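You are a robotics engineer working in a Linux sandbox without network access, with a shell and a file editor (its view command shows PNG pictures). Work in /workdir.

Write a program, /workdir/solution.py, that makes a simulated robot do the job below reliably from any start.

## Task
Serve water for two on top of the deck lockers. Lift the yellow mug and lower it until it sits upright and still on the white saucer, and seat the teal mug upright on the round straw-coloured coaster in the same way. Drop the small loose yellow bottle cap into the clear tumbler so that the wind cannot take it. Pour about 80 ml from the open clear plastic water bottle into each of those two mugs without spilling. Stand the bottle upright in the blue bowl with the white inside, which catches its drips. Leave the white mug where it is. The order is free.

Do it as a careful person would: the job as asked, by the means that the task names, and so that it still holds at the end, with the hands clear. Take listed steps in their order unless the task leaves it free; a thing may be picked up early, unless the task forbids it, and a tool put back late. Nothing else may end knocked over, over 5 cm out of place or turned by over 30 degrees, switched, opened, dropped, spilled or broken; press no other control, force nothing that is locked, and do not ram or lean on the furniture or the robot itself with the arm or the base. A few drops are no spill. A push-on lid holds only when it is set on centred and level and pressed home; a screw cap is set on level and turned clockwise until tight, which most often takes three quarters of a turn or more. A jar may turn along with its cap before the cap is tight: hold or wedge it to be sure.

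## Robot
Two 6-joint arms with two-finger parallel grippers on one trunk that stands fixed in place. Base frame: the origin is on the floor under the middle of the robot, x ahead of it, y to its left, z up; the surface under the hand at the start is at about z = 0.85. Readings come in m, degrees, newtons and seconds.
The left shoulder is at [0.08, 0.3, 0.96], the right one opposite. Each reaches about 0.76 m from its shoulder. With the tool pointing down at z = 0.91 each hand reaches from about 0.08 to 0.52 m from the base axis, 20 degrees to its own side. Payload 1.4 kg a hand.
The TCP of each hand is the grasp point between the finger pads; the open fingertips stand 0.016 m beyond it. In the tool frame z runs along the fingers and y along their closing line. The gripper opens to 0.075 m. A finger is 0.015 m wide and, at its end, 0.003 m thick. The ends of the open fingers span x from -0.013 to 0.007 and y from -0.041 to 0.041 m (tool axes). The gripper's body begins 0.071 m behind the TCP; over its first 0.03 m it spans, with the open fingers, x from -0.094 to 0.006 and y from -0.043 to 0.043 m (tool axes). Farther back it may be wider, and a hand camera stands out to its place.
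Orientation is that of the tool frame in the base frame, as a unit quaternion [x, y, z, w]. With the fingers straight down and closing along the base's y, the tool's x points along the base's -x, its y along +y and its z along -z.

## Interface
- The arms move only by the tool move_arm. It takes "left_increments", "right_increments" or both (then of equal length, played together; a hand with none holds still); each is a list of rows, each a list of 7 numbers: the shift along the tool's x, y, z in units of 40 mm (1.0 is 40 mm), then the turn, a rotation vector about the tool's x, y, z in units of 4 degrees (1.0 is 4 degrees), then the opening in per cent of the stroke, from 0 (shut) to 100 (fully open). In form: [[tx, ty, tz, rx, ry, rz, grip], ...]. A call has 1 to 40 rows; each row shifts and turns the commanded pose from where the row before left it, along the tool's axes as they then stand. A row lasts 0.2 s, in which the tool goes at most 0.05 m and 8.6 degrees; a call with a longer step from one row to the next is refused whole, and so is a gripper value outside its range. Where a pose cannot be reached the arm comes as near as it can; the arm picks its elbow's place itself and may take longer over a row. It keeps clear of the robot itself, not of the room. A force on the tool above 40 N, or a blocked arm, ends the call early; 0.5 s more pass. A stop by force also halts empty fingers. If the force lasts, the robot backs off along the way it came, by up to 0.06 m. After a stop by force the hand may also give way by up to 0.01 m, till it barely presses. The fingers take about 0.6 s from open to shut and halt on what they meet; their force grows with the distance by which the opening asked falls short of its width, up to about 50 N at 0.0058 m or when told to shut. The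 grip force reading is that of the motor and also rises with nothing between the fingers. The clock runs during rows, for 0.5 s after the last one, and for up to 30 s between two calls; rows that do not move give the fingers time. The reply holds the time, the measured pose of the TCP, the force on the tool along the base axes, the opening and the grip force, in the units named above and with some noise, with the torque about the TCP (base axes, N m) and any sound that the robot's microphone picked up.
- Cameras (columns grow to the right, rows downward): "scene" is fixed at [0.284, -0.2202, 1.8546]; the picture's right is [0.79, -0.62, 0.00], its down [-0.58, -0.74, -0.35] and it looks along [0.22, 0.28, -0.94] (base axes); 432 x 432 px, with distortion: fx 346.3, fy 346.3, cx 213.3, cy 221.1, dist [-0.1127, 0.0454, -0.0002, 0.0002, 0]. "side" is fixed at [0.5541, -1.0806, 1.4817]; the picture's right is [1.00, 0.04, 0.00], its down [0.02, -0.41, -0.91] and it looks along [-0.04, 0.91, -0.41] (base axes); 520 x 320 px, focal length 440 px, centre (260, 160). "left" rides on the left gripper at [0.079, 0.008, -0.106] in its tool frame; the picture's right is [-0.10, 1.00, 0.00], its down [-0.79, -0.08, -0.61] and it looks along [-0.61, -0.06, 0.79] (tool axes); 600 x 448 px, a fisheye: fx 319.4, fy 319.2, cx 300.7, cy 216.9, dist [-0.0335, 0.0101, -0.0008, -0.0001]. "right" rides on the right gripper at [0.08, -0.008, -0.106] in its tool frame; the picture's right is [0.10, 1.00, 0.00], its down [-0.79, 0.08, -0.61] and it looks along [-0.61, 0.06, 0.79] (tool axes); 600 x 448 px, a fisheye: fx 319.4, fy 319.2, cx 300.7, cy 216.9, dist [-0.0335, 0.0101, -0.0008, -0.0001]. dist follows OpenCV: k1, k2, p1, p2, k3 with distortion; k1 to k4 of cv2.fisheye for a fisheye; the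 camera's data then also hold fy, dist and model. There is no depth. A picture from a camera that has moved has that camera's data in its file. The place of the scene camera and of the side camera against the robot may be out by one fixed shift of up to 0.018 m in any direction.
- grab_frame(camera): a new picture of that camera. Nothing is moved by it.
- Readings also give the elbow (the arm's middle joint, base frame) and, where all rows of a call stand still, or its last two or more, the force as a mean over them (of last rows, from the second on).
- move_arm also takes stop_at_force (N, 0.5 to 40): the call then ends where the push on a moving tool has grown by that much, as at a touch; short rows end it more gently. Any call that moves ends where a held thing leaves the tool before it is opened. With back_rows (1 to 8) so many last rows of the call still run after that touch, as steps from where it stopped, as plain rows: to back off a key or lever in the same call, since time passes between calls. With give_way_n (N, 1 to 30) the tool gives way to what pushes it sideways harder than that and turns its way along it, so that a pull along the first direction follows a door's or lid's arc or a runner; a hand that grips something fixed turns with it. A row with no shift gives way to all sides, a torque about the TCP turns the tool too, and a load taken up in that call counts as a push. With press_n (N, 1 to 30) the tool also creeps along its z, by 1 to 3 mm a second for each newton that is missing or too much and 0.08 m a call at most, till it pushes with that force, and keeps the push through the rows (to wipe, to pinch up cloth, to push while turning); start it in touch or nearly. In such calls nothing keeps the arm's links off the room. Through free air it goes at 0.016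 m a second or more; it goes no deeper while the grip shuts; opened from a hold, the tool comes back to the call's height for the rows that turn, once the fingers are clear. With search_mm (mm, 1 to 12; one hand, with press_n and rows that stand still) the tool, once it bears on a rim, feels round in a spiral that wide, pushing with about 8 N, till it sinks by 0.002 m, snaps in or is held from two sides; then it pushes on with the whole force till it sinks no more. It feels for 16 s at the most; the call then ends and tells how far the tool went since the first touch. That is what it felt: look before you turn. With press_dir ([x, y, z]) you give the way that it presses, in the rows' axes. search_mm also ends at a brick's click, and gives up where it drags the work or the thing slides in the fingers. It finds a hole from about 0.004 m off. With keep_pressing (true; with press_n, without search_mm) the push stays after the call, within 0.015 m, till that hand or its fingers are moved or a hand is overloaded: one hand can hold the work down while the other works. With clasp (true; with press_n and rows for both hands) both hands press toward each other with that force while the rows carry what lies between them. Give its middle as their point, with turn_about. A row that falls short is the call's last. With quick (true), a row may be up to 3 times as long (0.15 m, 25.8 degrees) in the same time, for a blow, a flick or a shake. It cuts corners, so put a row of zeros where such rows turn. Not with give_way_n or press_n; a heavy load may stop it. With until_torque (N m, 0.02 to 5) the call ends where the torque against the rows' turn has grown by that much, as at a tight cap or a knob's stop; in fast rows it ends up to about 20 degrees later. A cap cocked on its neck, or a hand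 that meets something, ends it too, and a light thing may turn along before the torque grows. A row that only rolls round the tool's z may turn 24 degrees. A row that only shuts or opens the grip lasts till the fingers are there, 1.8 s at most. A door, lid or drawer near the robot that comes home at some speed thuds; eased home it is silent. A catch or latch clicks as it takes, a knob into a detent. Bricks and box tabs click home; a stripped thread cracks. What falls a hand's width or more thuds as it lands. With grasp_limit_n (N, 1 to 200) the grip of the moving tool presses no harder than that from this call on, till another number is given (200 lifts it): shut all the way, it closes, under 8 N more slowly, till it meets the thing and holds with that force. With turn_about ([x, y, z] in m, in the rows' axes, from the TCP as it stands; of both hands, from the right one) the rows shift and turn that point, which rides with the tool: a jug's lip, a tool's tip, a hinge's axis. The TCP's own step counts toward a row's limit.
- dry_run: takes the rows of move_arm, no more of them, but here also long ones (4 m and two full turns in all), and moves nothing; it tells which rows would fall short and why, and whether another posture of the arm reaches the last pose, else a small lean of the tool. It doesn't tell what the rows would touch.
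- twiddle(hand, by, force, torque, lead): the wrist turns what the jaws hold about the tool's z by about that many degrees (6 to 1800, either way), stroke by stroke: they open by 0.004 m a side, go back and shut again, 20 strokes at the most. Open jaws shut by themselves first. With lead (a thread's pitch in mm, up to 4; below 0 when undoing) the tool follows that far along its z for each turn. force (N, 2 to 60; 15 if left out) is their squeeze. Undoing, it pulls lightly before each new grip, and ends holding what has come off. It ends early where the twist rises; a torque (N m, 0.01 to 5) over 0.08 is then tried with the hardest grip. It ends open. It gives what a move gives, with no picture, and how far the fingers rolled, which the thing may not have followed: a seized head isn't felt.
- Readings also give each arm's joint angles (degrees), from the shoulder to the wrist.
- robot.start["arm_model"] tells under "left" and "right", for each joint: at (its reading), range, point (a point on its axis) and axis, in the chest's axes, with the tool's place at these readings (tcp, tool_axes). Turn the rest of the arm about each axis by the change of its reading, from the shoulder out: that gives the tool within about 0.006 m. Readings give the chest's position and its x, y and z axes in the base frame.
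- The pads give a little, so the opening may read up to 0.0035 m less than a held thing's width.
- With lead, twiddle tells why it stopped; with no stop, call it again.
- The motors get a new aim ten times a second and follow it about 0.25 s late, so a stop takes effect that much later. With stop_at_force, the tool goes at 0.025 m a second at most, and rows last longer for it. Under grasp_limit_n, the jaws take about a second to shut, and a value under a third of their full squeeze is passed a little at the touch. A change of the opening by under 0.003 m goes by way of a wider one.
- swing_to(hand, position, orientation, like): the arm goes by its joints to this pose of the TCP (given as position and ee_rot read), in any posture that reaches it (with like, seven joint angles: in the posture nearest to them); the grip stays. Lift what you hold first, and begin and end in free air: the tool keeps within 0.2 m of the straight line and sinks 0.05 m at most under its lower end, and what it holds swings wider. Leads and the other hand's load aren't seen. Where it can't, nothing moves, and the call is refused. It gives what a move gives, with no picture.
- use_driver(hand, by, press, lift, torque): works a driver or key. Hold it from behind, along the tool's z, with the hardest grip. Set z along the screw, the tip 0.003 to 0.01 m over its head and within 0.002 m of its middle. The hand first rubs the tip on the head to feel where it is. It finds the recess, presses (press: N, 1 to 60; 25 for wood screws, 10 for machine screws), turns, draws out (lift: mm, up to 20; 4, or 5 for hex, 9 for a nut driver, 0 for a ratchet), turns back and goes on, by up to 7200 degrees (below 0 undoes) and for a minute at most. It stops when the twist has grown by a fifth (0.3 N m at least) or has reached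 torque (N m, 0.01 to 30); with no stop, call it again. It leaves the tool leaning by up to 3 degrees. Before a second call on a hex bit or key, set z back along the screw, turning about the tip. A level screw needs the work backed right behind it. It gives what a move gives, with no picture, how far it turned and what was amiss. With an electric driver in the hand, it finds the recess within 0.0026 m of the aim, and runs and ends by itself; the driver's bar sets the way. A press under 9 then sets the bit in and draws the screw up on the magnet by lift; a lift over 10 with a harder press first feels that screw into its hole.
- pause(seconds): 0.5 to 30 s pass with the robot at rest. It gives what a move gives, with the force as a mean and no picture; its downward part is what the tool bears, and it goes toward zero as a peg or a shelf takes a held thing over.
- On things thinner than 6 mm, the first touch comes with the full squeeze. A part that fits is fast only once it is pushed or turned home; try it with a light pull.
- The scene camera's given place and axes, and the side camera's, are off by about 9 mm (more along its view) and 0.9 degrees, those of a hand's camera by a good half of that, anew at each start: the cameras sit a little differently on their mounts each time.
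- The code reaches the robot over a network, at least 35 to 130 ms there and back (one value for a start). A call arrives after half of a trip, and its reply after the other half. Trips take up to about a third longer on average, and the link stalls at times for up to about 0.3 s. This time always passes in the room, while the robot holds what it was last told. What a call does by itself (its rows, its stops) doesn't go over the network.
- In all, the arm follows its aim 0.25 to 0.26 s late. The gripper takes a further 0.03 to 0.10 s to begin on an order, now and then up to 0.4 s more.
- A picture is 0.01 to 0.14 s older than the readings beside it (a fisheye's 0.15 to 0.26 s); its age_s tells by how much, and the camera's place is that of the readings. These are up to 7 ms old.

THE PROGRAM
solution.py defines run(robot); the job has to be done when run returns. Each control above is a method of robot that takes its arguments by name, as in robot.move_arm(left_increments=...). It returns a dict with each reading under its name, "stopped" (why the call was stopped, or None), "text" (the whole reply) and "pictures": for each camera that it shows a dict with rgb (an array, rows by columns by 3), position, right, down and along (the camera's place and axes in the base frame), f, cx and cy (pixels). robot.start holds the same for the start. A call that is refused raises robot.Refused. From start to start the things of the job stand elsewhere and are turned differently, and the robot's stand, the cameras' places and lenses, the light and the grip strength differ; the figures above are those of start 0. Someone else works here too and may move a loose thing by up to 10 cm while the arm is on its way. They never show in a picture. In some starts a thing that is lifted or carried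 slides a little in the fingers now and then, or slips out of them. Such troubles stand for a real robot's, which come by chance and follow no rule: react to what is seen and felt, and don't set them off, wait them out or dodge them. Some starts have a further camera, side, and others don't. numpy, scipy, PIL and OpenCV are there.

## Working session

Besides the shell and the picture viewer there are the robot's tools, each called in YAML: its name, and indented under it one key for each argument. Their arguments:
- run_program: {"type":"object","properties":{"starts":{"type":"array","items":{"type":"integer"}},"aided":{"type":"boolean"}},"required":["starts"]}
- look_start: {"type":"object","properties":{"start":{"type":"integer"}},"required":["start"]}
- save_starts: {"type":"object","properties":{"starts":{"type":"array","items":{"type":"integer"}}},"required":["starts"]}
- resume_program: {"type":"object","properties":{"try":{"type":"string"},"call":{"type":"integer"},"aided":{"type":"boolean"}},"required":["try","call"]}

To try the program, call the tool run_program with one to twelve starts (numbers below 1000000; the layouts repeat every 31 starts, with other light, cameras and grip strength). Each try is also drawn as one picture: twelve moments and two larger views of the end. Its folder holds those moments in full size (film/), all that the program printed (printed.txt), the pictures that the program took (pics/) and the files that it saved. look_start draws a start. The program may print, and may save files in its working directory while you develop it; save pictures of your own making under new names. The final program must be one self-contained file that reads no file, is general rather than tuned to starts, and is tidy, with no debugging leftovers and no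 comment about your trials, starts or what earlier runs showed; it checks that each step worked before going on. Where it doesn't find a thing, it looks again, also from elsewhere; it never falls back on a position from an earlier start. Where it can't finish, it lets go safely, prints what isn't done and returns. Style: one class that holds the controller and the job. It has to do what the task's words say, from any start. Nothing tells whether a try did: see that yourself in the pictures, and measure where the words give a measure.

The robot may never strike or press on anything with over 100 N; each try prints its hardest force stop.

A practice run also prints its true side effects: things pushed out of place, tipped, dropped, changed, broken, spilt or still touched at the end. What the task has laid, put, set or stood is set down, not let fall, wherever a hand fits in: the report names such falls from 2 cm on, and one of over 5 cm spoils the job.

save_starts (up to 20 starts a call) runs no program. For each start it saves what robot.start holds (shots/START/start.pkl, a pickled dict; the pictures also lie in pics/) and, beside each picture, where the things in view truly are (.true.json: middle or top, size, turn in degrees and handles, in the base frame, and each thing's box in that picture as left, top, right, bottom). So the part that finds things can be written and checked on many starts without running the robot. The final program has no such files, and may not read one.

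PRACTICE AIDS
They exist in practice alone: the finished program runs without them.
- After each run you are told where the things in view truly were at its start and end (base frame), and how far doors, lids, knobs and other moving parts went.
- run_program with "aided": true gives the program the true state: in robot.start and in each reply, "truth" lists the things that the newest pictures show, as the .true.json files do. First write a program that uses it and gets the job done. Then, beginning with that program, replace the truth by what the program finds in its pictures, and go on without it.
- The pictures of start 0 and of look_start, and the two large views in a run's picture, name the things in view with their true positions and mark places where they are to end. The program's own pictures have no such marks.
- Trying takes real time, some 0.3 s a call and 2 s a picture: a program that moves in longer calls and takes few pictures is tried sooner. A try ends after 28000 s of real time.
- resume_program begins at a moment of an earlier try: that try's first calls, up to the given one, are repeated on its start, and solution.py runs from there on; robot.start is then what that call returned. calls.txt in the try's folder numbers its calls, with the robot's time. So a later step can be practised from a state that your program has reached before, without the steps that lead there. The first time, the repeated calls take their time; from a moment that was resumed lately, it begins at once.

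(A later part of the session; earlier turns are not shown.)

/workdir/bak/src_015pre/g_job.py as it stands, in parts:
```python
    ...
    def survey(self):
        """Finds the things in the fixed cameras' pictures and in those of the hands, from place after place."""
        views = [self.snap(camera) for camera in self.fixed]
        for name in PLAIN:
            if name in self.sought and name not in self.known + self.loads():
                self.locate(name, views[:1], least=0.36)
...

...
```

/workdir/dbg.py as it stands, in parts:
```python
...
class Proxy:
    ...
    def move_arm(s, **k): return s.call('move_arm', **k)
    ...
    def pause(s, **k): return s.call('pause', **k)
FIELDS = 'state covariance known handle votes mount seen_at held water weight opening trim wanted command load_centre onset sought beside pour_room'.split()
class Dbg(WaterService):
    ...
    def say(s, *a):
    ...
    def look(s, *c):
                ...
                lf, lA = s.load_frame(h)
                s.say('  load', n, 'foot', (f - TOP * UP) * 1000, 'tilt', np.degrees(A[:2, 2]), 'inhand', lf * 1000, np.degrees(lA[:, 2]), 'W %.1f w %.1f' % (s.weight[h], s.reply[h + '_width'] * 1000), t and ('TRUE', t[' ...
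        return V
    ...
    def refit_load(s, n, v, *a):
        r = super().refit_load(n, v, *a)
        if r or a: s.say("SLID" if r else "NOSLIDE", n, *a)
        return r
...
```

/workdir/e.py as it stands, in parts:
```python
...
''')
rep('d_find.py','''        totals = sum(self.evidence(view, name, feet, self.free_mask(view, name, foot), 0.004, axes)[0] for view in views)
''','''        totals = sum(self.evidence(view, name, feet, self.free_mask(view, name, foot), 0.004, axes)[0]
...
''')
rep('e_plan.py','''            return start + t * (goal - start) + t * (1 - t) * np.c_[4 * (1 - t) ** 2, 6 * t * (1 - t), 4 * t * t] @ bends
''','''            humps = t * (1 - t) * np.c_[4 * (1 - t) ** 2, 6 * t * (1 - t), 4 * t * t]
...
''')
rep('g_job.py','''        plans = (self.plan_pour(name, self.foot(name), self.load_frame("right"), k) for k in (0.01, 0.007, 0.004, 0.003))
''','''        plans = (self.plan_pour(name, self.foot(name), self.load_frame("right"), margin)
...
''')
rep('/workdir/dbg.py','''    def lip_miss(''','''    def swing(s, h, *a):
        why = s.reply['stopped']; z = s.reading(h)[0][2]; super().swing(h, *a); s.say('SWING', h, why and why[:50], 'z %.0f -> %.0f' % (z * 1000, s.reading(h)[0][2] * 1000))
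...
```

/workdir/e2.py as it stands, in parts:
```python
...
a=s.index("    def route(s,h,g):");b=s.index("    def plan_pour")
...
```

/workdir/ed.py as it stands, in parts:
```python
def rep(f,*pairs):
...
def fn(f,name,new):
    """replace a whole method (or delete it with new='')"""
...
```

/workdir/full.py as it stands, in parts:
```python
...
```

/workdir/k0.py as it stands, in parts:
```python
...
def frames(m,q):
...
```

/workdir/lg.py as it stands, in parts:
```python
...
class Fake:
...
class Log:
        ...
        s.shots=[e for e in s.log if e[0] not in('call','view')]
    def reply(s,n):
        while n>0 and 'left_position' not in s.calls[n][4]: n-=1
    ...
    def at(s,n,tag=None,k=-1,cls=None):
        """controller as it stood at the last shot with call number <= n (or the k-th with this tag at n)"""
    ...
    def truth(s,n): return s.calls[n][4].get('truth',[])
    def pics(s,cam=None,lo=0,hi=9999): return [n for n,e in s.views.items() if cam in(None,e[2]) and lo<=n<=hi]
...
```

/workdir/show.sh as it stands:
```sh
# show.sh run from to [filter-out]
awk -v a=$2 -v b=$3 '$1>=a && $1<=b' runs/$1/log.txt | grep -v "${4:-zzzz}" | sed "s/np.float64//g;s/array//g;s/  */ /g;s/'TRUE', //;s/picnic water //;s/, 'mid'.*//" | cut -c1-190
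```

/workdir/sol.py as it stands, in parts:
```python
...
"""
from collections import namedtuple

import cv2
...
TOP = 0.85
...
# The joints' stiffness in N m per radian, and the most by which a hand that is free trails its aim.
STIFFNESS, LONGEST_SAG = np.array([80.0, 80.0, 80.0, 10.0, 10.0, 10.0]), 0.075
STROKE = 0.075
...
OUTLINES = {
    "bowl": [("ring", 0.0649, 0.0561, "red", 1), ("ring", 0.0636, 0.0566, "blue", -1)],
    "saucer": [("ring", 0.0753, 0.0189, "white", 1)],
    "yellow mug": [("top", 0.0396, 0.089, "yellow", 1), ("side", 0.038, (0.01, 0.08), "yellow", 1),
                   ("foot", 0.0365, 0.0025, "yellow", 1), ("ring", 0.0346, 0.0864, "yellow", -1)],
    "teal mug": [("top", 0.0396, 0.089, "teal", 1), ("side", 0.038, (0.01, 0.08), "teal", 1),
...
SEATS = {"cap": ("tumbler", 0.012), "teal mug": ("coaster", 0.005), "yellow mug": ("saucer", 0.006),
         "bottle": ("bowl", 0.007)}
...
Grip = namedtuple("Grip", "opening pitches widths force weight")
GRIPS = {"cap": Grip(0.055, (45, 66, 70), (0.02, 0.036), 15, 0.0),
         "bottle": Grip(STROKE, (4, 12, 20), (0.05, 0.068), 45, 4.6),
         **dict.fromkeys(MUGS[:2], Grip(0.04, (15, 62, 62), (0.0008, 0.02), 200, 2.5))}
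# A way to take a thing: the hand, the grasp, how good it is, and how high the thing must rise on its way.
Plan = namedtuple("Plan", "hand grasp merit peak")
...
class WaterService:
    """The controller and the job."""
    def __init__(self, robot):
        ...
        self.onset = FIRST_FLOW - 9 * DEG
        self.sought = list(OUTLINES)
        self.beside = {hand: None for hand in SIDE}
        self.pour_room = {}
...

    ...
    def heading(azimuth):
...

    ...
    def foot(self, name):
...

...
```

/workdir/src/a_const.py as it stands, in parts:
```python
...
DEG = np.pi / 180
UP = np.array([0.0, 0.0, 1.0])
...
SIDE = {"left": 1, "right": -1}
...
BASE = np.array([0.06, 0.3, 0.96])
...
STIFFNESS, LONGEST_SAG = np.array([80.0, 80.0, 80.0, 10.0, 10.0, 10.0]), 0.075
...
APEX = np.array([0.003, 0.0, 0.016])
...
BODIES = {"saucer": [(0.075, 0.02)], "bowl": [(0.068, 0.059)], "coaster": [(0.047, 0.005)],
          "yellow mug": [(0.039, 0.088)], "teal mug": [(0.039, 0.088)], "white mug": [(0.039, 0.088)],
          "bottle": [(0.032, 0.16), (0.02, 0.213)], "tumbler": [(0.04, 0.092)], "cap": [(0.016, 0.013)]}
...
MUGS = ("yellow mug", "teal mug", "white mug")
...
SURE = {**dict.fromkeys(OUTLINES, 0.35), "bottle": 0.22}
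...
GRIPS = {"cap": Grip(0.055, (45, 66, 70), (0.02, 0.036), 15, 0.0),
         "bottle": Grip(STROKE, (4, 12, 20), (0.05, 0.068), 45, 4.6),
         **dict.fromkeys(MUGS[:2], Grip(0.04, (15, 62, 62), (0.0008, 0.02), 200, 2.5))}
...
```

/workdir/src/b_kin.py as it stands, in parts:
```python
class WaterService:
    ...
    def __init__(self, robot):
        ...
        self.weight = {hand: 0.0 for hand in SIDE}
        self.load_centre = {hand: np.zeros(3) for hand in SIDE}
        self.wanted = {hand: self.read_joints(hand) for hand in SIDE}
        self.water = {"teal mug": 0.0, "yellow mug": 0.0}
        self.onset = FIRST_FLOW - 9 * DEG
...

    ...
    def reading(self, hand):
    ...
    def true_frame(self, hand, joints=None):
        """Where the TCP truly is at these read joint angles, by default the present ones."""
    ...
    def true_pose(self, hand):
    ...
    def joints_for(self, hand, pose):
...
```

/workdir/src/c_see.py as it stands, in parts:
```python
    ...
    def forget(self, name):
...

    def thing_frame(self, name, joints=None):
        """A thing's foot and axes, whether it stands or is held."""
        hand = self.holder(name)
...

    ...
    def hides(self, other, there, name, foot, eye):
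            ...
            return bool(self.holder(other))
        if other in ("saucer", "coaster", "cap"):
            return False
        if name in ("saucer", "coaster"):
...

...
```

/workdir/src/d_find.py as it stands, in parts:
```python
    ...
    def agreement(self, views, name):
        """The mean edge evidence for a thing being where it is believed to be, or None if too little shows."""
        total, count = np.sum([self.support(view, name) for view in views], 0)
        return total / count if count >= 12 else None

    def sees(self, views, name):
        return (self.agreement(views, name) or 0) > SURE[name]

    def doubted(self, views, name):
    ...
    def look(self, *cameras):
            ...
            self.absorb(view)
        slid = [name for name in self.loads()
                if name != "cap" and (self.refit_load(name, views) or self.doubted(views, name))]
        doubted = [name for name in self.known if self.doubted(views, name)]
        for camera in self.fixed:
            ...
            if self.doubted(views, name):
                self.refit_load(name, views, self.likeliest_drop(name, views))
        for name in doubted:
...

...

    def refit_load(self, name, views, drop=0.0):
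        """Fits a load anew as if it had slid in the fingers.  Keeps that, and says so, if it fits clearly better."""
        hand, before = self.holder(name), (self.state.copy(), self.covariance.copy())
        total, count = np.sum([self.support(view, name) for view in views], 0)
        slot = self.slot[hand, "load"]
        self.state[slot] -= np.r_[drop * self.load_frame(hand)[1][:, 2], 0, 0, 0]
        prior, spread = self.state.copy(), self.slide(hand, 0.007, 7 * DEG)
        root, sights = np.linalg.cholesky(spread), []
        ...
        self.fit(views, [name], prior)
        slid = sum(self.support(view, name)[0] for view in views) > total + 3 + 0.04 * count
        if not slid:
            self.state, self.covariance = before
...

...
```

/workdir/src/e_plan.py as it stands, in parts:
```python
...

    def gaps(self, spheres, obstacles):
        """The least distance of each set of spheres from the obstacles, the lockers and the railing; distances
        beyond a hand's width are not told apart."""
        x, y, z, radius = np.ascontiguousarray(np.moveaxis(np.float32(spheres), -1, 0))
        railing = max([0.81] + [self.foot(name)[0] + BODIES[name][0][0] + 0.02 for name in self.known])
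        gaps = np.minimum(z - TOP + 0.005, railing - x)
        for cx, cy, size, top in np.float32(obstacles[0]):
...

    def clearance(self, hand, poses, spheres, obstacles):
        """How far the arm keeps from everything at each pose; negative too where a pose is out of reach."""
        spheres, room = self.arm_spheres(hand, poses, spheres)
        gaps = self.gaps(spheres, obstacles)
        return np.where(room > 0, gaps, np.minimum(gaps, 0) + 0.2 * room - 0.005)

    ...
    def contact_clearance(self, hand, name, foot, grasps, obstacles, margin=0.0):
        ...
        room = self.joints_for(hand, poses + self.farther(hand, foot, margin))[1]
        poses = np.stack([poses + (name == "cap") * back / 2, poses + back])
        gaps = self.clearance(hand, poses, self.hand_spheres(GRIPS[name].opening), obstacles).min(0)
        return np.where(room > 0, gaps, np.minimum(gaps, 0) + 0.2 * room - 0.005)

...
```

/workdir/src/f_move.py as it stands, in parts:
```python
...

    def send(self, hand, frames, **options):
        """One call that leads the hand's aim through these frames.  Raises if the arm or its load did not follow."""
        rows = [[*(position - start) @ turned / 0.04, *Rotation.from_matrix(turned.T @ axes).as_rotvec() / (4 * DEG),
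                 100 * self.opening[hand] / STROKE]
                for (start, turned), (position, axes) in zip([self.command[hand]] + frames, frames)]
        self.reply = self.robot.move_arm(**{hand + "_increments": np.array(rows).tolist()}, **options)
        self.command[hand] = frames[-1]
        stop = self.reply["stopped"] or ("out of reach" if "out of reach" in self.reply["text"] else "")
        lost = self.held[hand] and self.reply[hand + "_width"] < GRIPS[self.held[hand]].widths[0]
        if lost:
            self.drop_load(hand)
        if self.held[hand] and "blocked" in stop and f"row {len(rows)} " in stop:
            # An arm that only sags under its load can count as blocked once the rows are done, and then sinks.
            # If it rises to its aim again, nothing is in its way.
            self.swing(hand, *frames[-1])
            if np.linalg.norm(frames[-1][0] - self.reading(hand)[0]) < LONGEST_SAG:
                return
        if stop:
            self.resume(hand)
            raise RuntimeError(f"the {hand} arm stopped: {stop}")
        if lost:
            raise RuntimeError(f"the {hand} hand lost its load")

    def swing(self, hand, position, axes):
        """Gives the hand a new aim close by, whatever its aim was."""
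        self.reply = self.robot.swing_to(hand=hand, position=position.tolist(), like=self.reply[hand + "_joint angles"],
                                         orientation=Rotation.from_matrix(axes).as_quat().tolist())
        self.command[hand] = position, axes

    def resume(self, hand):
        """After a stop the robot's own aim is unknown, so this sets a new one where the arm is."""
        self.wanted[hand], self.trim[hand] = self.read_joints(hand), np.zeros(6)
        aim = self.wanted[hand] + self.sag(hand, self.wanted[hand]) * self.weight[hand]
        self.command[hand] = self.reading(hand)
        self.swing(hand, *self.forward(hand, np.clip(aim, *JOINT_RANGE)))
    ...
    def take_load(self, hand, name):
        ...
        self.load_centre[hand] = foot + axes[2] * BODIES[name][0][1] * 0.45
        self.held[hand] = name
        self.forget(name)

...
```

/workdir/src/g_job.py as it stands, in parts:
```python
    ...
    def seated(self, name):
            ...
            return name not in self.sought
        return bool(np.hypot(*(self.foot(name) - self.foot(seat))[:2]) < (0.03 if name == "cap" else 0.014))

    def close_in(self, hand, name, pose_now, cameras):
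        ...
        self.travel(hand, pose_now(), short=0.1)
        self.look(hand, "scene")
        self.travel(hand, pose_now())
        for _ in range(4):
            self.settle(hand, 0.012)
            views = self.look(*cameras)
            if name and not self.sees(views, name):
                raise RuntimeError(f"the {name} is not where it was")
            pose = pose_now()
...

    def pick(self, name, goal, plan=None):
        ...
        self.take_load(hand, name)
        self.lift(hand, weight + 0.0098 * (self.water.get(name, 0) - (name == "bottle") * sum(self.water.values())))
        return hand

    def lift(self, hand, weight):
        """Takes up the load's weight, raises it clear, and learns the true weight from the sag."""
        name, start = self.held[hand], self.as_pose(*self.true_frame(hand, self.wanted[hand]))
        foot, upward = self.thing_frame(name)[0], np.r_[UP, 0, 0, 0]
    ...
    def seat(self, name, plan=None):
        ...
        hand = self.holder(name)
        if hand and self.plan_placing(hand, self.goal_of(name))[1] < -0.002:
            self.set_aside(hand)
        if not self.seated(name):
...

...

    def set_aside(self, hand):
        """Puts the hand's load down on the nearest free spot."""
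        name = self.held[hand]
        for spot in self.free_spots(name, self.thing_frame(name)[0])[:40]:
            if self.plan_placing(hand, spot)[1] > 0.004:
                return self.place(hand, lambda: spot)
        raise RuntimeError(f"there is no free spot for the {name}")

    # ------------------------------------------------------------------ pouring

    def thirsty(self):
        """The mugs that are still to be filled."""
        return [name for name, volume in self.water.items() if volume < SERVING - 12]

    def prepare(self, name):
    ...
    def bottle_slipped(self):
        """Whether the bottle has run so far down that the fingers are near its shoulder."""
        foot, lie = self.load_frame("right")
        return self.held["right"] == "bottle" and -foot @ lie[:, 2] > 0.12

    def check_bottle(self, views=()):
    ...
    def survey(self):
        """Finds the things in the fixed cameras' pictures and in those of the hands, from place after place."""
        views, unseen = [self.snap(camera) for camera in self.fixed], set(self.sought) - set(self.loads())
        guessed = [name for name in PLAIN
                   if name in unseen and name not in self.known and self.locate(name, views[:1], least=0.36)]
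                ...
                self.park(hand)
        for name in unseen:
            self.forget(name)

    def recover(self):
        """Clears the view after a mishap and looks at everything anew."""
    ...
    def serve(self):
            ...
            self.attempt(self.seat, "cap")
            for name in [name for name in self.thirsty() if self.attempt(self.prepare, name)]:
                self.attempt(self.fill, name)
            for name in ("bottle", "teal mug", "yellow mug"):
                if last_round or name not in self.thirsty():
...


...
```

```bash
cd /workdir; bash show.sh 022_start57 248 330 'look side\|plan_pl\|  -> \[\|travel\|settle' | cut -c1-175 | head -34; python - <<'E'
from lg import *
L=Log('022_start57')
for n in L.pics('scene',215,330):
    print(n,[(t['name'][:4],t['centre'],t.get('tilt')) for t in L.truth(n) if t['name'] in('bowl','picnic water bottle')], L.at(n).foot('bowl')*1000)
E
python full.py 022_start57 239 241 245 247
```

```text
248 532.8 look right coa80 bot40
248 532.8 look scene bow81 sau99 tea61 coa93 whi94 tum99 yel67 bot0
248 532.8 look left bow46 tea70 whi82 bot50
248 532.8 !! RuntimeError('the bottle is not in its place')
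248 532.8 recover
250 545.6 survey
258 554.1 locate bottle False [ 459.5 -498.5 857.6] [ 459.5 -498.5 857.6]
258 554.1 look left bow29 sau99 tea69 coa88 whi77 tum95 yel92
258 554.1 look right bow94 sau99 tea73 coa81 whi76 tum84 yel79 bot17
258 554.1 look scene bow82 sau99 tea63 coa93 whi94 tum99 yel69 bot0
258 554.1 locate bottle False [ 459.5 -498.5 857.6] [ 459.5 -498.5 857.6]
265 576.4 look left bow35 sau98 tea81 coa85 whi83 tum97 yel91 bot46
265 576.4 look right bow92 whi8 bot29
265 576.4 look scene bow86 sau99 tea66 coa93 whi94 tum99 yel69
265 576.4 things bow [ 460.3 -483.2] sau [723.7 22.9] tea [ 503.6 -108.2] coa [ 752.1 -128.2] whi [ 736.7 -514.5] tum [442.3 34.8] yel [548.6 66.8] bot [ 460.6 -495.6]
265 576.4 seat bottle
265 576.4 things bow [ 460.3 -483.2] sau [723.7 22.9] tea [ 503.6 -108.2] coa [ 752.1 -128.2] whi [ 736.7 -514.5] tum [442.3 34.8] yel [548.6 66.8] bot [ 460.6 -495.6]
265 576.4 seat teal mug
265 576.4 pick teal mug [ 752.1 -128.2 855. ] None
265 576.4 plan_grasp teal mug [ 752.1 -128.2 855. ]
269 591.1 look right tea75 coa90 yel65
269 591.1 look scene bow83 sau99 tea62 coa93 whi94 tum99 yel69
273 595.1 look right tea71 coa82 yel27
273 595.1 look scene bow84 sau99 tea49 coa93 whi94 tum99 yel69
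278 604.1 look right tea74 yel38
279 606.6 grip right 0.0 7
280 608.9 -> width 0.0133 52.6 err [-0.1 2.5 1.3] None
280 608.9 lift right 3.268863144210097
285 612.6 look right yel21 tea77
285 612.6 look scene bow84 sau99 coa93 whi94 tum99 yel68 tea67
285 612.6 load teal mug foot [ 512.2 -106.5 13. ] tilt [-4.9 -0.3] inhand [80. 32.9 34.7] [-52.4 1.1 -23.1] W 3.5 w 8.0 ('mug', [0.488, -0.101, 0.905], 'tilt', 4, [0.856, 0.95
287 618.8 place right .
291 627.9 SLID teal mug
292 627.9 look right coa77 tea82
218 [('picn', [0.623, -0.013, 1.014], 67), ('bowl', [0.453, -0.487, 0.879], 0)] [ 460.8 -483.4  850. ]
224 [('picn', [0.487, -0.408, 1.038], 2), ('bowl', [0.453, -0.487, 0.879], 0)] [ 460.9 -483.3  850. ]
228 [('picn', [0.454, -0.483, 1.04], 1), ('bowl', [0.453, -0.487, 0.879], 0)] [ 460.1 -483.3  850. ]
233 [('picn', [0.448, -0.482, 1.046], 3), ('bowl', [0.453, -0.487, 0.879], 0)] [ 460.2 -483.5  850. ]
240 [('picn', [0.446, -0.482, 0.978], 6), ('bowl', [0.453, -0.487, 0.879], 0)] [ 460.3 -483.6  850. ]
247 [('picn', [0.451, -0.487, 0.965], 6), ('bowl', [0.453, -0.487, 0.879], 0)] [ 460.  -483.7  850. ]
251 [('picn', [0.451, -0.487, 0.965], 6), ('bowl', [0.453, -0.487, 0.879], 0)] [ 460.5 -483.1  849.9]
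257 [('picn', [0.451, -0.487, 0.965], 6), ('bowl', [0.453, -0.487, 0.879], 0)] [ 460.6 -482.8  849.9]
264 [('picn', [0.451, -0.487, 0.965], 6), ('bowl', [0.453, -0.487, 0.879], 0)] [ 460.3 -483.   849.9]
269 [('picn', [0.451, -0.487, 0.965], 6), ('bowl', [0.453, -0.487, 0.879], 0)] [ 460.5 -483.1  849.9]
272 [('picn', [0.451, -0.487, 0.965], 6), ('bowl', [0.453, -0.487, 0.879], 0)] [ 460.5 -483.1  849.9]
284 [('picn', [0.451, -0.487, 0.965], 6), ('bowl', [0.453, -0.487, 0.879], 0)] [ 460.5 -483.1  849.9]
291 [('picn', [0.451, -0.487, 0.965], 6), ('bowl', [0.453, -0.487, 0.879], 0)] [ 460.6 -483.1  849.9]
295 [('picn', [0.451, -0.487, 0.965], 6), ('bowl', [0.453, -0.487, 0.879], 0)] [ 460.5 -483.1  849.9]
301 [('picn', [0.451, -0.487, 0.965], 6), ('bowl', [0.453, -0.487, 0.879], 0)] [ 460.6 -483.   849.9]
307 [('picn', [0.451, -0.487, 0.965], 6), ('bowl', [0.453, -0.487, 0.879], 0)] [ 460.7 -482.9  849.9]
317 [('picn', [0.451, -0.487, 0.965], 6), ('bowl', [0.453, -0.487, 0.879], 0)] [ 460.8 -482.9  849.9]
323 [('picn', [0.451, -0.487, 0.965], 6), ('bowl', [0.453, -0.487, 0.879], 0)] [ 460.9 -482.8  849.9]Traceback (most recent call last):
  File "/workdir/full.py", line 6, in <module>
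    w=L.at(e[1],'after',0);v=L.view(w,n)
                             ~~~~~~^^^^^
  File "/workdir/lg.py", line 29, in view
    _,_,c,j,wd=s.views[n]; p=dict(s.calls[n][4]['pictures'][c]); p['rgb']=cv2.imdecode(p['rgb'],1)
               ~~~~~~~^^^
KeyError: 245
```

View /workdir/v/a.png

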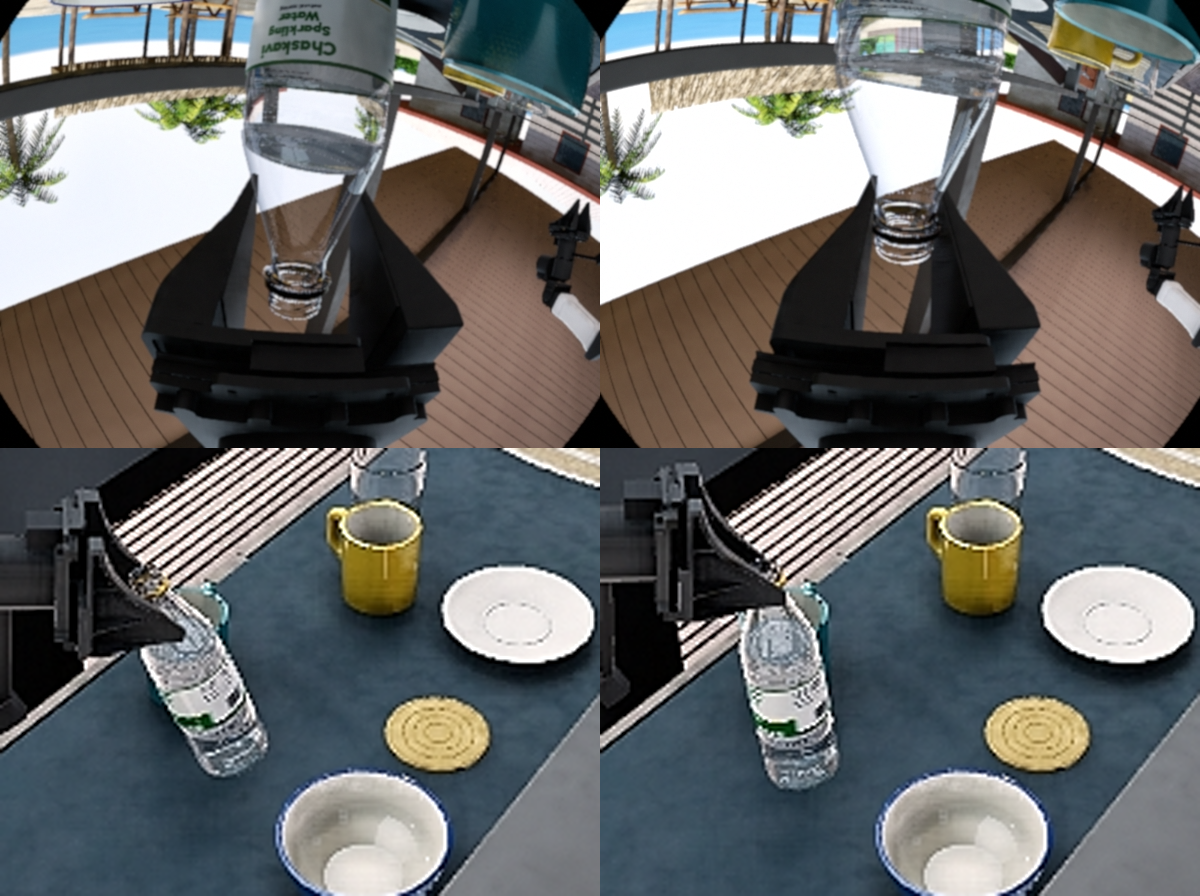

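```bash
cd /workdir; cat > fin.py <<'E'
"""final offsets and tilts by the truth"""
from lg import *
for run in sys.argv[1:]:
    try: L=Log(run)
    except Exception: continue
    T=[]
    for n in L.pics()[::-1]:
        if L.views[n][2]=='scene': T=L.truth(n);break
    w=L.at(9999);o=run
    def near(name,p): return min([t for t in T if name in t['name'] and 'tilt' in t],key=lambda t:np.hypot(*(np.array(t['centre'])-p)[:2]))
    try:
      for name,tn,sn in (('bottle','bottle','bowl'),('teal mug','mug','coaster'),('yellow mug','mug','saucer')):
        s=near(sn,w.foot(SEATS[name][0]));t=near(tn,np.array(s['centre']));c=np.array(t['centre'])
        if tn=='mug': c=c-0.0195*w.heading(np.radians(t['turned'] if 'turned' in t else t['yaw']))
        o+=' | %s off %2.0f tilt %d z %.0f bel %2.0f'%(name[:3],1000*np.hypot(*(c-s['centre'])[:2]),t['tilt'],1000*(c[2]-TOP),1000*np.hypot(*(w.foot(name)-w.foot(SEATS[name][0]))[:2]))
    except Exception as e: o+=repr(e)+str(T[:1])
    print(o)
E
OMP_NUM_THREADS=1 python fin.py $(ls runs | grep '^02[02]') | cut -c1-220; python full.py 022_start57 239 241 246 248
```

```text
Traceback (most recent call last):
  File "/workdir/fin.py", line 9, in <module>
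    w=L.at(9999);o=run
  File "/workdir/lg.py", line 27, in at
    w.reply=s.reply(n); return w
            ~~~~~~~^^^
  File "/workdir/lg.py", line 20, in reply
    while n>0 and 'left_position' not in s.calls[n][4]: n-=1
                                         ~~~~~~~^^^
KeyError: 9999
```

View /workdir/v/a.png

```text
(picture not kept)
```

```bash
cd /workdir; sed -i 's/w=L.at(9999)/w=L.at(max(L.calls))/' fin.py; OMP_NUM_THREADS=1 python fin.py $(ls runs | grep '^02[02]') | cut -c1-200
```

```text
020_start35 | bot off  3 tilt 3 z 114 bel  2 | tea off  3 tilt 0 z 49 bel  2 | yel off  2 tilt 0 z 50 bel  2
020_start48 | bot off  2 tilt 0 z 113 bel  2 | tea off 12 tilt 0 z 49 bel 11 | yel off 95 tilt 3 z 92 bel 142
020_start57 | bot off  2 tilt 5 z 115 bel  6 | tea off 118 tilt 0 z 44 bel 118 | yel off 89 tilt 3 z 46 bel 87
020_start65 | bot off  4 tilt 0 z 114 bel  5 | tea off  2 tilt 0 z 49 bel  2 | yel off  2 tilt 0 z 50 bel  3
020_start68 | bot off  4 tilt 0 z 113 bel  7 | tea off  2 tilt 0 z 49 bel  2 | yel off  3 tilt 0 z 50 bel  3
020_start69 | bot off  3 tilt 0 z 113 bel  5 | tea off  1 tilt 0 z 49 bel  1 | yel off  1 tilt 0 z 50 bel  1
020_start71 | bot off  4 tilt 0 z 113 bel  5 | tea off  5 tilt 0 z 49 bel  5 | yel off  2 tilt 0 z 50 bel  2
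020_start72 | bot off  3 tilt 0 z 113 bel  4 | tea off  8 tilt 0 z 49 bel  8 | yel off  3 tilt 0 z 50 bel  3
022_start104 | bot off  4 tilt 0 z 113 bel  6 | tea off  2 tilt 0 z 49 bel  2 | yel off  3 tilt 0 z 50 bel  5
022_start106 | bot off  2 tilt 0 z 113 bel  2 | tea off  2 tilt 0 z 49 bel  3 | yel off  2 tilt 0 z 50 bel  1
022_start107 | bot off  3 tilt 0 z 113 bel  3 | tea off  2 tilt 0 z 49 bel  1 | yel off  1 tilt 0 z 50 bel  2
022_start108 | bot off  5 tilt 1 z 114 bel  4 | tea off  5 tilt 0 z 49 bel  2 | yel off  0 tilt 0 z 50 bel  1
022_start109 | bot off  1 tilt 0 z 113 bel  2 | tea off  5 tilt 0 z 49 bel  3 | yel off  6 tilt 0 z 50 bel  4
022_start111 | bot off  2 tilt 0 z 113 bel  5 | tea off  1 tilt 0 z 49 bel  1 | yel off  5 tilt 0 z 50 bel  4
022_start112 | bot off  1 tilt 0 z 113 bel  4 | tea off  3 tilt 0 z 49 bel  4 | yel off  3 tilt 0 z 50 bel  1
022_start113 | bot off 286 tilt 90 z 31 bel 201 | tea off 213 tilt 0 z 44 bel 238 | yel off 146 tilt 0 z 44 bel 147
022_start115 | bot off  2 tilt 0 z 113 bel  3 | tea off  3 tilt 0 z 49 bel  2 | yel off  4 tilt 0 z 50 bel  4
022_start57 | bot off  2 tilt 6 z 115 bel 12 | tea off  2 tilt 0 z 49 bel  3 | yel off  3 tilt 0 z 50 bel  5
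022_start95 | bot off  5 tilt 0 z 114 bel  3 | tea off  1 tilt 0 z 49 bel  3 | yel off  4 tilt 0 z 50 bel  3
022_start98 | bot off  2 tilt 0 z 113 bel  1 | tea off  5 tilt 0 z 49 bel  6 | yel off  3 tilt 0 z 50 bel  3
```

```bash
cd /workdir; mkdir -p bak/s022; cp src/* bak/s022/; cat ed.py | head -30; cat > e9.py <<'E'
from ed import *
rep('a_const', 'np.array([80.0, 80.0, 80.0, 10.0, 10.0, 10.0]), 0.075', 'np.array([80.0, 80.0, 80.0, 10.0, 10.0, 10.0]), 0.09',
    '"bottle": Grip(STROKE, (4, 12, 20), (0.05, 0.068), 45, 4.6),\n', '"bottle": Grip(STROKE, (4, 12, 20), (0.018, 0.068), 45, 4.6),\n',
    '# A way to take a thing:', '''# The bottle tapers: its widths at the neck and on the shoulder, and the heights at which it has them.
TAPER = ([0.026, 0.052], [0.19, 0.145])
# A way to take a thing:''',
    'from collections import namedtuple\n', 'from collections import Counter, namedtuple\nfrom itertools import product\n',
    '''        self.sought = list(OUTLINES)
''', '''        self.sought, self.misses = list(OUTLINES), Counter()
        self.first_hold = {}
''') if False else None
E
grep -n "self.sought = " src/*.py; grep -n "widths" src/*.py | cut -c1-140
```

```text
def rep(f,*pairs):
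    p='/workdir/src/'+f if '/' not in f else f;s=open(p).read()
    for a,b in zip(pairs[::2],pairs[1::2]):
        assert s.count(a)==1,(f,s.count(a),a[:80]);s=s.replace(a,b)
    open(p,'w').write(s)
def fn(f,name,new):
    """replace a whole method (or delete it with new='')"""
    import re
    p='/workdir/src/'+f;s=open(p).read()
    m=re.search(r'(    @staticmethod\n)?    def %s\(.*?\n(?=\n    (def |@|# ---)|\n\ndef |\n?\Z)'%name,s,re.S)
    assert m,name
    s=s[:m.start()]+(new.strip('\n')+'\n' if new else '')+s[m.end()+(0 if new else 1):]
    open(p,'w').write(s)
src/b_kin.py:19:        self.sought = list(OUTLINES)
src/a_const.py:96:Grip = namedtuple("Grip", "opening pitches widths force weight")
src/c_see.py:53:                    widths={hand: self.reply[hand + "_width"] for hand in SIDE})
src/c_see.py:167:                for finger in np.split(self.both_fingers(FINGER_HULL, view["widths"][hand]), 2):
src/c_see.py:174:            spheres = np.concatenate([self.both_fingers(FINGER, view["widths"][hand]), PALM])
src/c_see.py:414:        opening, steps = view["widths"][hand], np.linspace(0, 1, 4, endpoint=False)[:, None]
src/f_move.py:33:        lost = self.held[hand] and self.reply[hand + "_width"] < GRIPS[self.held[hand]].widths[0]
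```

```bash
cd /workdir; cat > e9.py <<'E'
from ed import *
rep('a_const.py', '10.0, 10.0, 10.0]), 0.075', '10.0, 10.0, 10.0]), 0.09',
    '# A way to take a thing:', '''# The bottle tapers: its widths at the neck and on the shoulder, and the heights at which it has them.
TAPER = ([0.026, 0.05], [0.19, 0.148])
# A way to take a thing:''',
    'from collections import namedtuple\n', 'from collections import Counter, namedtuple\nfrom itertools import product\n')
rep('b_kin.py', '''        self.sought = list(OUTLINES)
''', '''        self.sought, self.misses = list(OUTLINES), Counter()
''', '''        self.load_centre = {hand: np.zeros(3) for hand in SIDE}
''', '''        self.load_centre = {hand: np.zeros(3) for hand in SIDE}
        self.first_hold = {}
''')
rep('c_see.py', '''        if other in ("saucer", "coaster", "cap"):
''', '''        if other in ("saucer", "coaster", "cap") or (name, other) == ("cap", "tumbler"):
''', '''    def thing_frame(self, name, joints=None):
''', '''    def hold(self, hand):
        """How far up its load the fingertips are, and the load's axis in the tool's axes."""
        foot, lie = self.load_frame(hand)
        return (APEX - foot) @ lie[:, 2], lie[:, 2]

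    def slip_load(self, hand, drop, tilt=np.eye(3)):
        """Takes it that a load has run down its own axis by so much, and has turned about the TCP."""
        foot, lie = self.load_frame(hand)
        self.state[self.slot[hand, "load"]] = np.r_[tilt @ (foot - drop * lie[:, 2]),
                                                    Rotation.from_matrix(tilt @ lie).as_rotvec()]

    def thing_frame(self, name, joints=None):
''')
rep('d_find.py', '''        return (self.agreement(views, name) or 0) > SURE[name]
''', '''        total, count = np.sum([self.support(view, name) for view in views], 0)
        return total > SURE[name] * max(count, 12)
''', '''        slid = [name for name in self.loads()
                if name != "cap" and (self.refit_load(name, views) or self.doubted(views, name))]
''', '''        slid = [name for name in self.loads() if name != "cap" and self.track_load(name, views)]
''', '''self.refit_load(name, views, self.likeliest_drop(name, views))''', '''self.refit_load(name, views, *self.likeliest_slip(name, views))''')
fn('d_find.py', 'likeliest_drop', '''
    def track_load(self, name, views):
        """Follows a load's small slides; a mug may have run down to its rim.  Tells whether anything is amiss."""
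        refits = [self.refit_load(name, views, drop) for drop in ((0.012, 0.0) if name in MUGS else (0.0,))]
        return any(refits) or self.doubted(views, name)

    def likeliest_slip(self, name, views):
        """How far a load has run down through the fingers and how it has turned in them, by the pictures."""
        hand, drops, slips = self.holder(name), np.arange(0, 0.4 * BODIES[name][-1][1], 0.003), []
        (position, axes), (foot, lie) = self.true_frame(hand), self.load_frame(hand)
        masks = [self.free_mask(view, name, position + axes @ foot) for view in views]
        for turn in np.array(list(product([0], range(-24, 25, 6), range(-12, 13, 6)))) * DEG:
            tilt = Rotation.from_rotvec(turn).as_matrix()
            feet = position + (foot - np.outer(drops, lie[:, 2])) @ (axes @ tilt).T
            scores = sum(self.evidence(view, name, feet, mask, 0.004, axes @ tilt @ lie)[0]
                         for view, mask in zip(views, masks))
            scores = scores - 20 * turn @ turn - 1e3 * (feet[:, 2] < TOP - 0.008) * (drops > 0)
            slips.append((scores.max(), drops[scores.argmax()], tilt))
        return max(slips, key=lambda slip: slip[0])[1:]
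''')
rep('d_find.py', '''    def refit_load(self, name, views, drop=0.0):
        """Fits a load anew as if it had slid in the fingers.  Keeps that, and says so, if it fits clearly better."""
''', '''    def refit_load(self, name, views, *slip):
        """Fits a load anew as if it had slid in the fingers.  Keeps that, and says so, if it fits clearly better
        and has not crept upward."""
''', '''        self.state[slot] -= np.r_[drop * self.load_frame(hand)[1][:, 2], 0, 0, 0]
''', '''        self.slip_load(hand, *slip)
''', '''        slid = sum(self.support(view, name)[0] for view in views) > total + 3 + 0.04 * count
''', '''        slid = (sum(self.support(view, name)[0] for view in views) > total + 3 + 0.04 * count
                and self.hold(hand)[0] > self.first_hold[hand][0] - 0.007)
''')
rep('e_plan.py', '''    def gaps(self, spheres, obstacles):
        """The least distance of each set of spheres from the obstacles, the lockers and the railing; distances
        beyond a hand's width are not told apart."""''', '''    def gaps(self, spheres, obstacles, floor=TOP - 0.005):
        """The least distance of each set of spheres from the obstacles, the floor and the railing; distances
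        beyond a hand's width are not told apart."""''',
    'np.minimum(z - TOP + 0.005, railing - x)', 'np.minimum(z - floor, railing - x)',
    '''    def clearance(self, hand, poses, spheres, obstacles):''', '''    def clearance(self, hand, poses, spheres, obstacles, **floor):''',
    '''        gaps = self.gaps(spheres, obstacles)
        return np.where(room > 0''', '''        gaps = self.gaps(spheres, obstacles, **floor)
        return np.where(room > 0''',
    '''        poses = np.stack([poses + (name == "cap") * back / 2, poses + back])
        gaps = self.clearance(hand, poses, self.hand_spheres(GRIPS[name].opening), obstacles).min(0)
''', '''        gaps = self.clearance(hand, np.stack([poses, poses + back]), self.hand_spheres(GRIPS[name].opening), obstacles,
                              floor=TOP - (0.022 if name == "cap" else 0.005)).min(0)
''')
fn('f_move.py', 'send', '''
    def send(self, hand, frames, **options):
        """One call that leads the hand's aim through these frames.  Raises if the arm or its load did not follow."""
        rows = [[*(position - start) @ turned / 0.04, *Rotation.from_matrix(turned.T @ axes).as_rotvec() / (4 * DEG),
                 100 * self.opening[hand] / STROKE]
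                for (start, turned), (position, axes) in zip([self.command[hand]] + frames, frames)]
        width = self.reply[hand + "_width"]
        self.reply = self.robot.move_arm(**{hand + "_increments": np.array(rows).tolist()}, **options)
        self.command[hand] = frames[-1]
        mishap = self.held[hand] and self.feel_load(hand, width)
        stop = mishap or self.reply["stopped"] or ("out of reach" if "out of reach" in self.reply["text"] else "")
        if self.held[hand] and "blocked" in stop and f"row {len(rows)} " in stop:
            # An arm that only sags under its load can count as blocked once the rows are done, and then sinks.
            # If it rises to its aim again, nothing is in its way.
            self.swing(hand, *frames[-1])
            if np.linalg.norm(frames[-1][0] - self.reading(hand)[0]) < LONGEST_SAG:
                return
        if stop:
            self.resume(hand)
            raise RuntimeError(f"the {hand} arm stopped: {stop}")

    def feel_load(self, hand, width_before):
        """Tells from the fingers' opening whether the load has slipped out, or has run down to where it tapers."""
        name, width = self.held[hand], self.reply[hand + "_width"]
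        if width < min(GRIPS[name].widths[0], 0.7 * TAPER[0][0]):
            self.drop_load(hand)
            return f"the {name} has slipped out"
        if name == "bottle" and width < TAPER[0][1]:
            self.slip_load(hand, np.interp(width, *TAPER) - self.hold(hand)[0])
            self.weight[hand] *= self.thing_frame(name)[0][2] > TOP + 0.015
            if width_before >= TAPER[0][1]:
                return "the bottle has run down to its shoulder"
        return None
''')
rep('f_move.py', '''        self.held[hand] = name
''', '''        self.held[hand], self.first_hold[hand] = name, self.hold(hand)
''')
rep('g_job.py', '''        return bool(np.hypot(*(self.foot(name) - self.foot(seat))[:2]) < (0.03 if name == "cap" else 0.014))
''', '''        leeway = {"cap": 0.03, "bottle": 0.018}.get(name, 0.014)
        return bool(np.hypot(*(self.foot(name) - self.foot(seat))[:2]) < leeway)

    def slipped(self, hand):
        """Whether a hand's load has slid so far that it is better grasped anew."""
        name, (height, axis), (first_height, first_axis) = self.held[hand], self.hold(hand), self.first_hold[hand]
        return name != "cap" and (height > first_height + 0.012 or name == "bottle" and axis @ first_axis < 0.99)
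''', '''        self.look(hand, "scene")
        self.travel(hand, pose_now())
''', '''        on_the_way = self.look(hand, "scene")
        seen = name and self.sees(on_the_way, name)
        self.travel(hand, pose_now())
''', '''            if name and not self.sees(views, name):
                raise RuntimeError(f"the {name} is not where it was")''', '''            if name and not self.sees(views, name) and (self.doubted(views, name) or not seen):
                raise RuntimeError(f"the {name} is not where it was")''',
'''(name == "bottle") * sum(self.water.values())))
        return hand
''', '''(name == "bottle") * sum(self.water.values())))
        if self.slipped(hand):
            self.set_aside(hand)
            raise RuntimeError(f"the {name} slipped as it was lifted")
        return hand
''', '''        if hand and self.plan_placing(hand, self.goal_of(name))[1] < -0.002:
''', '''        if hand and (self.slipped(hand) or self.plan_placing(hand, self.goal_of(name))[1] < -0.002):
''', '''        foot, lie = self.load_frame("right")
        return self.held["right"] == "bottle" and -foot @ lie[:, 2] > 0.12
''', '''        return self.held["right"] == "bottle" and self.hold("right")[0] > 0.12
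''', '''        views, unseen = [self.snap(camera) for camera in self.fixed], set(self.sought) - set(self.loads())
''', '''        views = [self.snap(camera) for camera in self.fixed]
        unseen = {name for name in self.sought if not self.holder(name) and self.misses[name] < 4}
''', '''        for name in unseen:
            self.forget(name)
''', '''        for name in unseen:
            self.forget(name)
            self.misses[name] += 1
''', '''            for name in [name for name in self.thirsty() if self.attempt(self.prepare, name)]:
                self.attempt(self.fill, name)
''', '''            ready = [name for name in self.thirsty() if self.attempt(self.prepare, name)]
            for name in sorted(ready, key=lambda name: np.linalg.norm(self.foot(name) - BASE * [1, -1, 1])):
                self.attempt(self.fill, name)
''')
fn('g_job.py', 'let_go', '''
    def standing_pose(self, hand):
        """The pose at which the hand's load stands right below where it is: upright, if the arm reaches that."""
        name, pose = self.held[hand], self.true_pose(hand)
        foot = self.thing_frame(name)[0]
        upright = self.carry_poses(self.load_frame(hand), self.resting(name, foot), pose[3])
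        if self.joints_for(hand, upright)[1] > 0:
            return upright
        return pose + np.r_[self.resting(name, foot) - foot, 0, 0, 0]

    def let_go(self, hand):
        """Stands the hand's load down right below where it is, and opens."""
        if self.held[hand]:
            self.glide(hand, self.standing_pose(hand) + np.r_[0.008 * UP, 0, 0, 0], 0.004)
            self.look(hand, *self.fixed)
            self.lower(hand, self.standing_pose(hand))
            self.drop_load(hand)
            self.step_back(hand)
            self.look(hand, "scene")
''')
fn('g_job.py', 'set_aside', '''
    def set_aside(self, hand):
        """Puts the hand's load down: right there if it has slipped and there is room, else on the nearest free spot."""
        name, pose = self.held[hand], self.standing_pose(hand)
        poses = np.array([pose, pose + self.grasp_poses(name, pose[:3], pose[3:])[1]])
        room = min(self.clearance(hand, pose, self.own_spheres(hand), self.obstacles(), floor=0.0),
                   *self.clearance(hand, poses, self.hand_spheres(GRIPS[name].opening), self.obstacles()))
        if self.slipped(hand) and room > -0.004:
            return self.let_go(hand)
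        for spot in self.free_spots(name, self.thing_frame(name)[0])[:40]:
            if self.plan_placing(hand, spot)[1] > 0.004:
                return self.place(hand, lambda: spot)
        raise RuntimeError(f"there is no free spot for the {name}")
''')
E
python e9.py && python mk.py && cat rs.py | head -50
```

```text
"""continuous replay of the looks in a call range; prints the load against truth"""
from rl import *
class R2(Rep):
    def snap(s,c):
        try: return super().snap(c)
        except KeyError: s.fixed_missing=True; raise
    def refit_load(s,n,v,*a):
        t=time.time();r=super().refit_load(n,v,*a);s.note+=str(a and round(a[0],3) or "")+'%s %.2fs'%('SLID' if r else '',time.time()-t);return r
def looks(L,lo,hi):
    S=L.shots
    for i,e in enumerate(S):
        if e[0]=='before' and lo<=e[1]<=hi:
            a=next((x for x in S[i+1:] if x[0]=='after'),None)
            if a: yield e,L.pics(None,e[1]+1,a[1])
def mk(L,e):
    w=R2(Fake(L.start)); w.L=L
    for f,v in copy.deepcopy(e[2]).items(): setattr(w,f,v)
    return w
def step(w,L,e,ns):
    w.todo=list(ns);w.reply=L.reply(e[1]);w.fixed=[];w.note=''
    return w.look(*[L.views[n][2] for n in ns])
if __name__=='__main__':
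    L=Log(sys.argv[1]);w=None
    for e,ns in looks(L,int(sys.argv[2]),int(sys.argv[3])):
        w=w or mk(L,e)
        if w.held!=e[2]['held']: break
        V=step(w,L,e,ns)
        for h,n in w.held.items():
            if n:
                f,A=w.thing_frame(n);lf,lA=w.load_frame(h);c=f+A[:,2]*BODIES[n][-1][1]/2
                t=min((t for k in ns for t in L.truth(k) if 'tilt' in t),key=lambda t:np.linalg.norm(t['centre']-c))
                print(ns[-1],''.join(v['camera'][:2] for v in V),lf*1000,np.degrees(lA[1:,2]),'tilt %.1f/%d'%(np.degrees(np.arccos(A[2,2])),t['tilt']),'err',(c-t['centre'])*1000,[int(100*(w.agreement([v],n) or 0)) for v in V],w.note)
```

```bash
cd /workdir; python - <<'E'
from ed import *
rep('/workdir/lg.py',"""    def reply(s,n):""","""        w=WaterService(Fake(s.start));held={};first={}
        for e in s.shots:
            if 'first_hold' in e[2]: continue
            for h,n in e[2]['held'].items():
                if n and held.get(h)!=n: w.state=e[2]['state'];first[h]=w.hold(h)
                held[h]=n
            e[2]['first_hold']=dict(first)
    def reply(s,n):""")
rep('/workdir/dbg.py',"beside pour_room'","beside pour_room first_hold misses'","""if r or a: s.say("SLID" if r else "NOSLIDE", n, *a)""","""if r or len(a) > 1: s.say("SLID" if r else "NOSLIDE", n, a[0], len(a) > 1 and np.degrees(Rotation.from_matrix(a[1]).as_rotvec()))""",
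 "'W %.1f w %.1f' % (s.weight[h], s.reply[h + '_width'] * 1000)","'W %.1f w %.1f run %.0f' % (s.weight[h], s.reply[h + '_width'] * 1000, 1000 * (s.hold(h)[0] - s.first_hold[h][0]))")
rep('/workdir/rs.py',"'err',(c-t['centre'])*1000,","'err',(c-t['centre'])*1000,'run %.0f'%(1000*(w.hold(h)[0]-w.first_hold[h][0])),")
E
export OMP_NUM_THREADS=1; python rs.py 022_start109 320 380 | cut -c1-200; python rs.py 022_start95 145 190 | cut -c1-200 | head -5
```

```text
325 lescsi [60.8 27.5 79.2] [  5. -45.] tilt 5.0/6 err [ 17.6 -15.6   1.2] run 16 [60, 0, 74] 0.012SLID 0.37s 0.39s
329 lescsi [60.7 27.4 84.1] [  5.6 -46.2] tilt 5.0/5 err [21.8 -6.6 -2.1] run 19 [84, 0, 82] 0.012SLID 0.42s 0.33s
333 lescsi [60.9 27.7 84.4] [  5.4 -46. ] tilt 3.0/3 err [ 19.2 -13.1  -2.1] run 19 [79, 0, 80] 0.012 0.41s 0.42s
340 lescsi [61.7 27.1 83.9] [  5.7 -45.7] tilt 7.2/6 err [ 18.8 -13.8  -0.2] run 19 [77, 80, 84] 0.012 0.61s 0.59s
342 le [61.4 27.  84.4] [  5.7 -45.9] tilt 2.5/1 err [ 20.6 -10.7  -2.3] run 20 [86] 0.012 0.15s 0.16s
352 lescsi [61.4 27.  84.5] [  5.7 -45.8] tilt 2.1/1 err [21.1 -9.  -2.2] run 20 [78, 0, 82] 0.012 0.46s 0.43s
355 le [60.9 27.1 84.6] [  5.7 -46. ] tilt 1.9/1 err [20.5 -9.7 -2.3] run 19 [80] 0.012 0.14s 0.14s
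360 leri [60.8 27.2 84. ] [  5.6 -45.8] tilt 2.0/1 err [21.2 -9.9 -0.5] run 19 [89, 74] 0.012 0.34s 0.34s
363 lesc [61.  27.2 84.4] [  5.7 -45.9] tilt 2.0/1 err [20.5 -9.5 -1.2] run 19 [81, 0] 0.012 0.26s 0.23s
365 le [61.6 27.8 81.9] [  5.  -44.4] tilt 6.2/7 err [21.1 -8.8  1.2] run 18 [90] 0.012SLID 0.12s 0.12s
372 le [61.6 27.6 82.2] [  5.3 -44.2] tilt 5.4/6 err [20.5 -9.2  2.3] run 18 [85] 0.012 0.12s 0.15s
150 riscsi [130.7   1.3  14.5] [-0.8 -9.7] tilt 0.9/0 err [-4.5 -0.5  0.6] run 44 [64, 45, 74]  0.49s0.045SLID 0.56s
157 leri [130.9   1.5  16.4] [ -0.7 -10. ] tilt 1.1/1 err [-3.8 -0.9  0.2] run 45 [71, 60]  0.32s
160 risc [130.    1.1  24.4] [ -0.6 -13.1] tilt 2.4/0 err [-1.4 -0.3  0.1] run 44 [64, 45] SLID 0.26s
164 riscle [128.1   0.4  17.6] [ -0.4 -11.1] tilt 0.6/1 err [-3.8 -1.5  3.6] run 42 [14, 48, 70]  0.38s0.003 0.57s
172 risclesi [128.3   0.4  16.9] [ -0.5 -10.7] tilt 0.3/0 err [-3.3 -1.9  2.4] run 42 [11, 48, 66, 72]  0.71s0.003 0.62s
```

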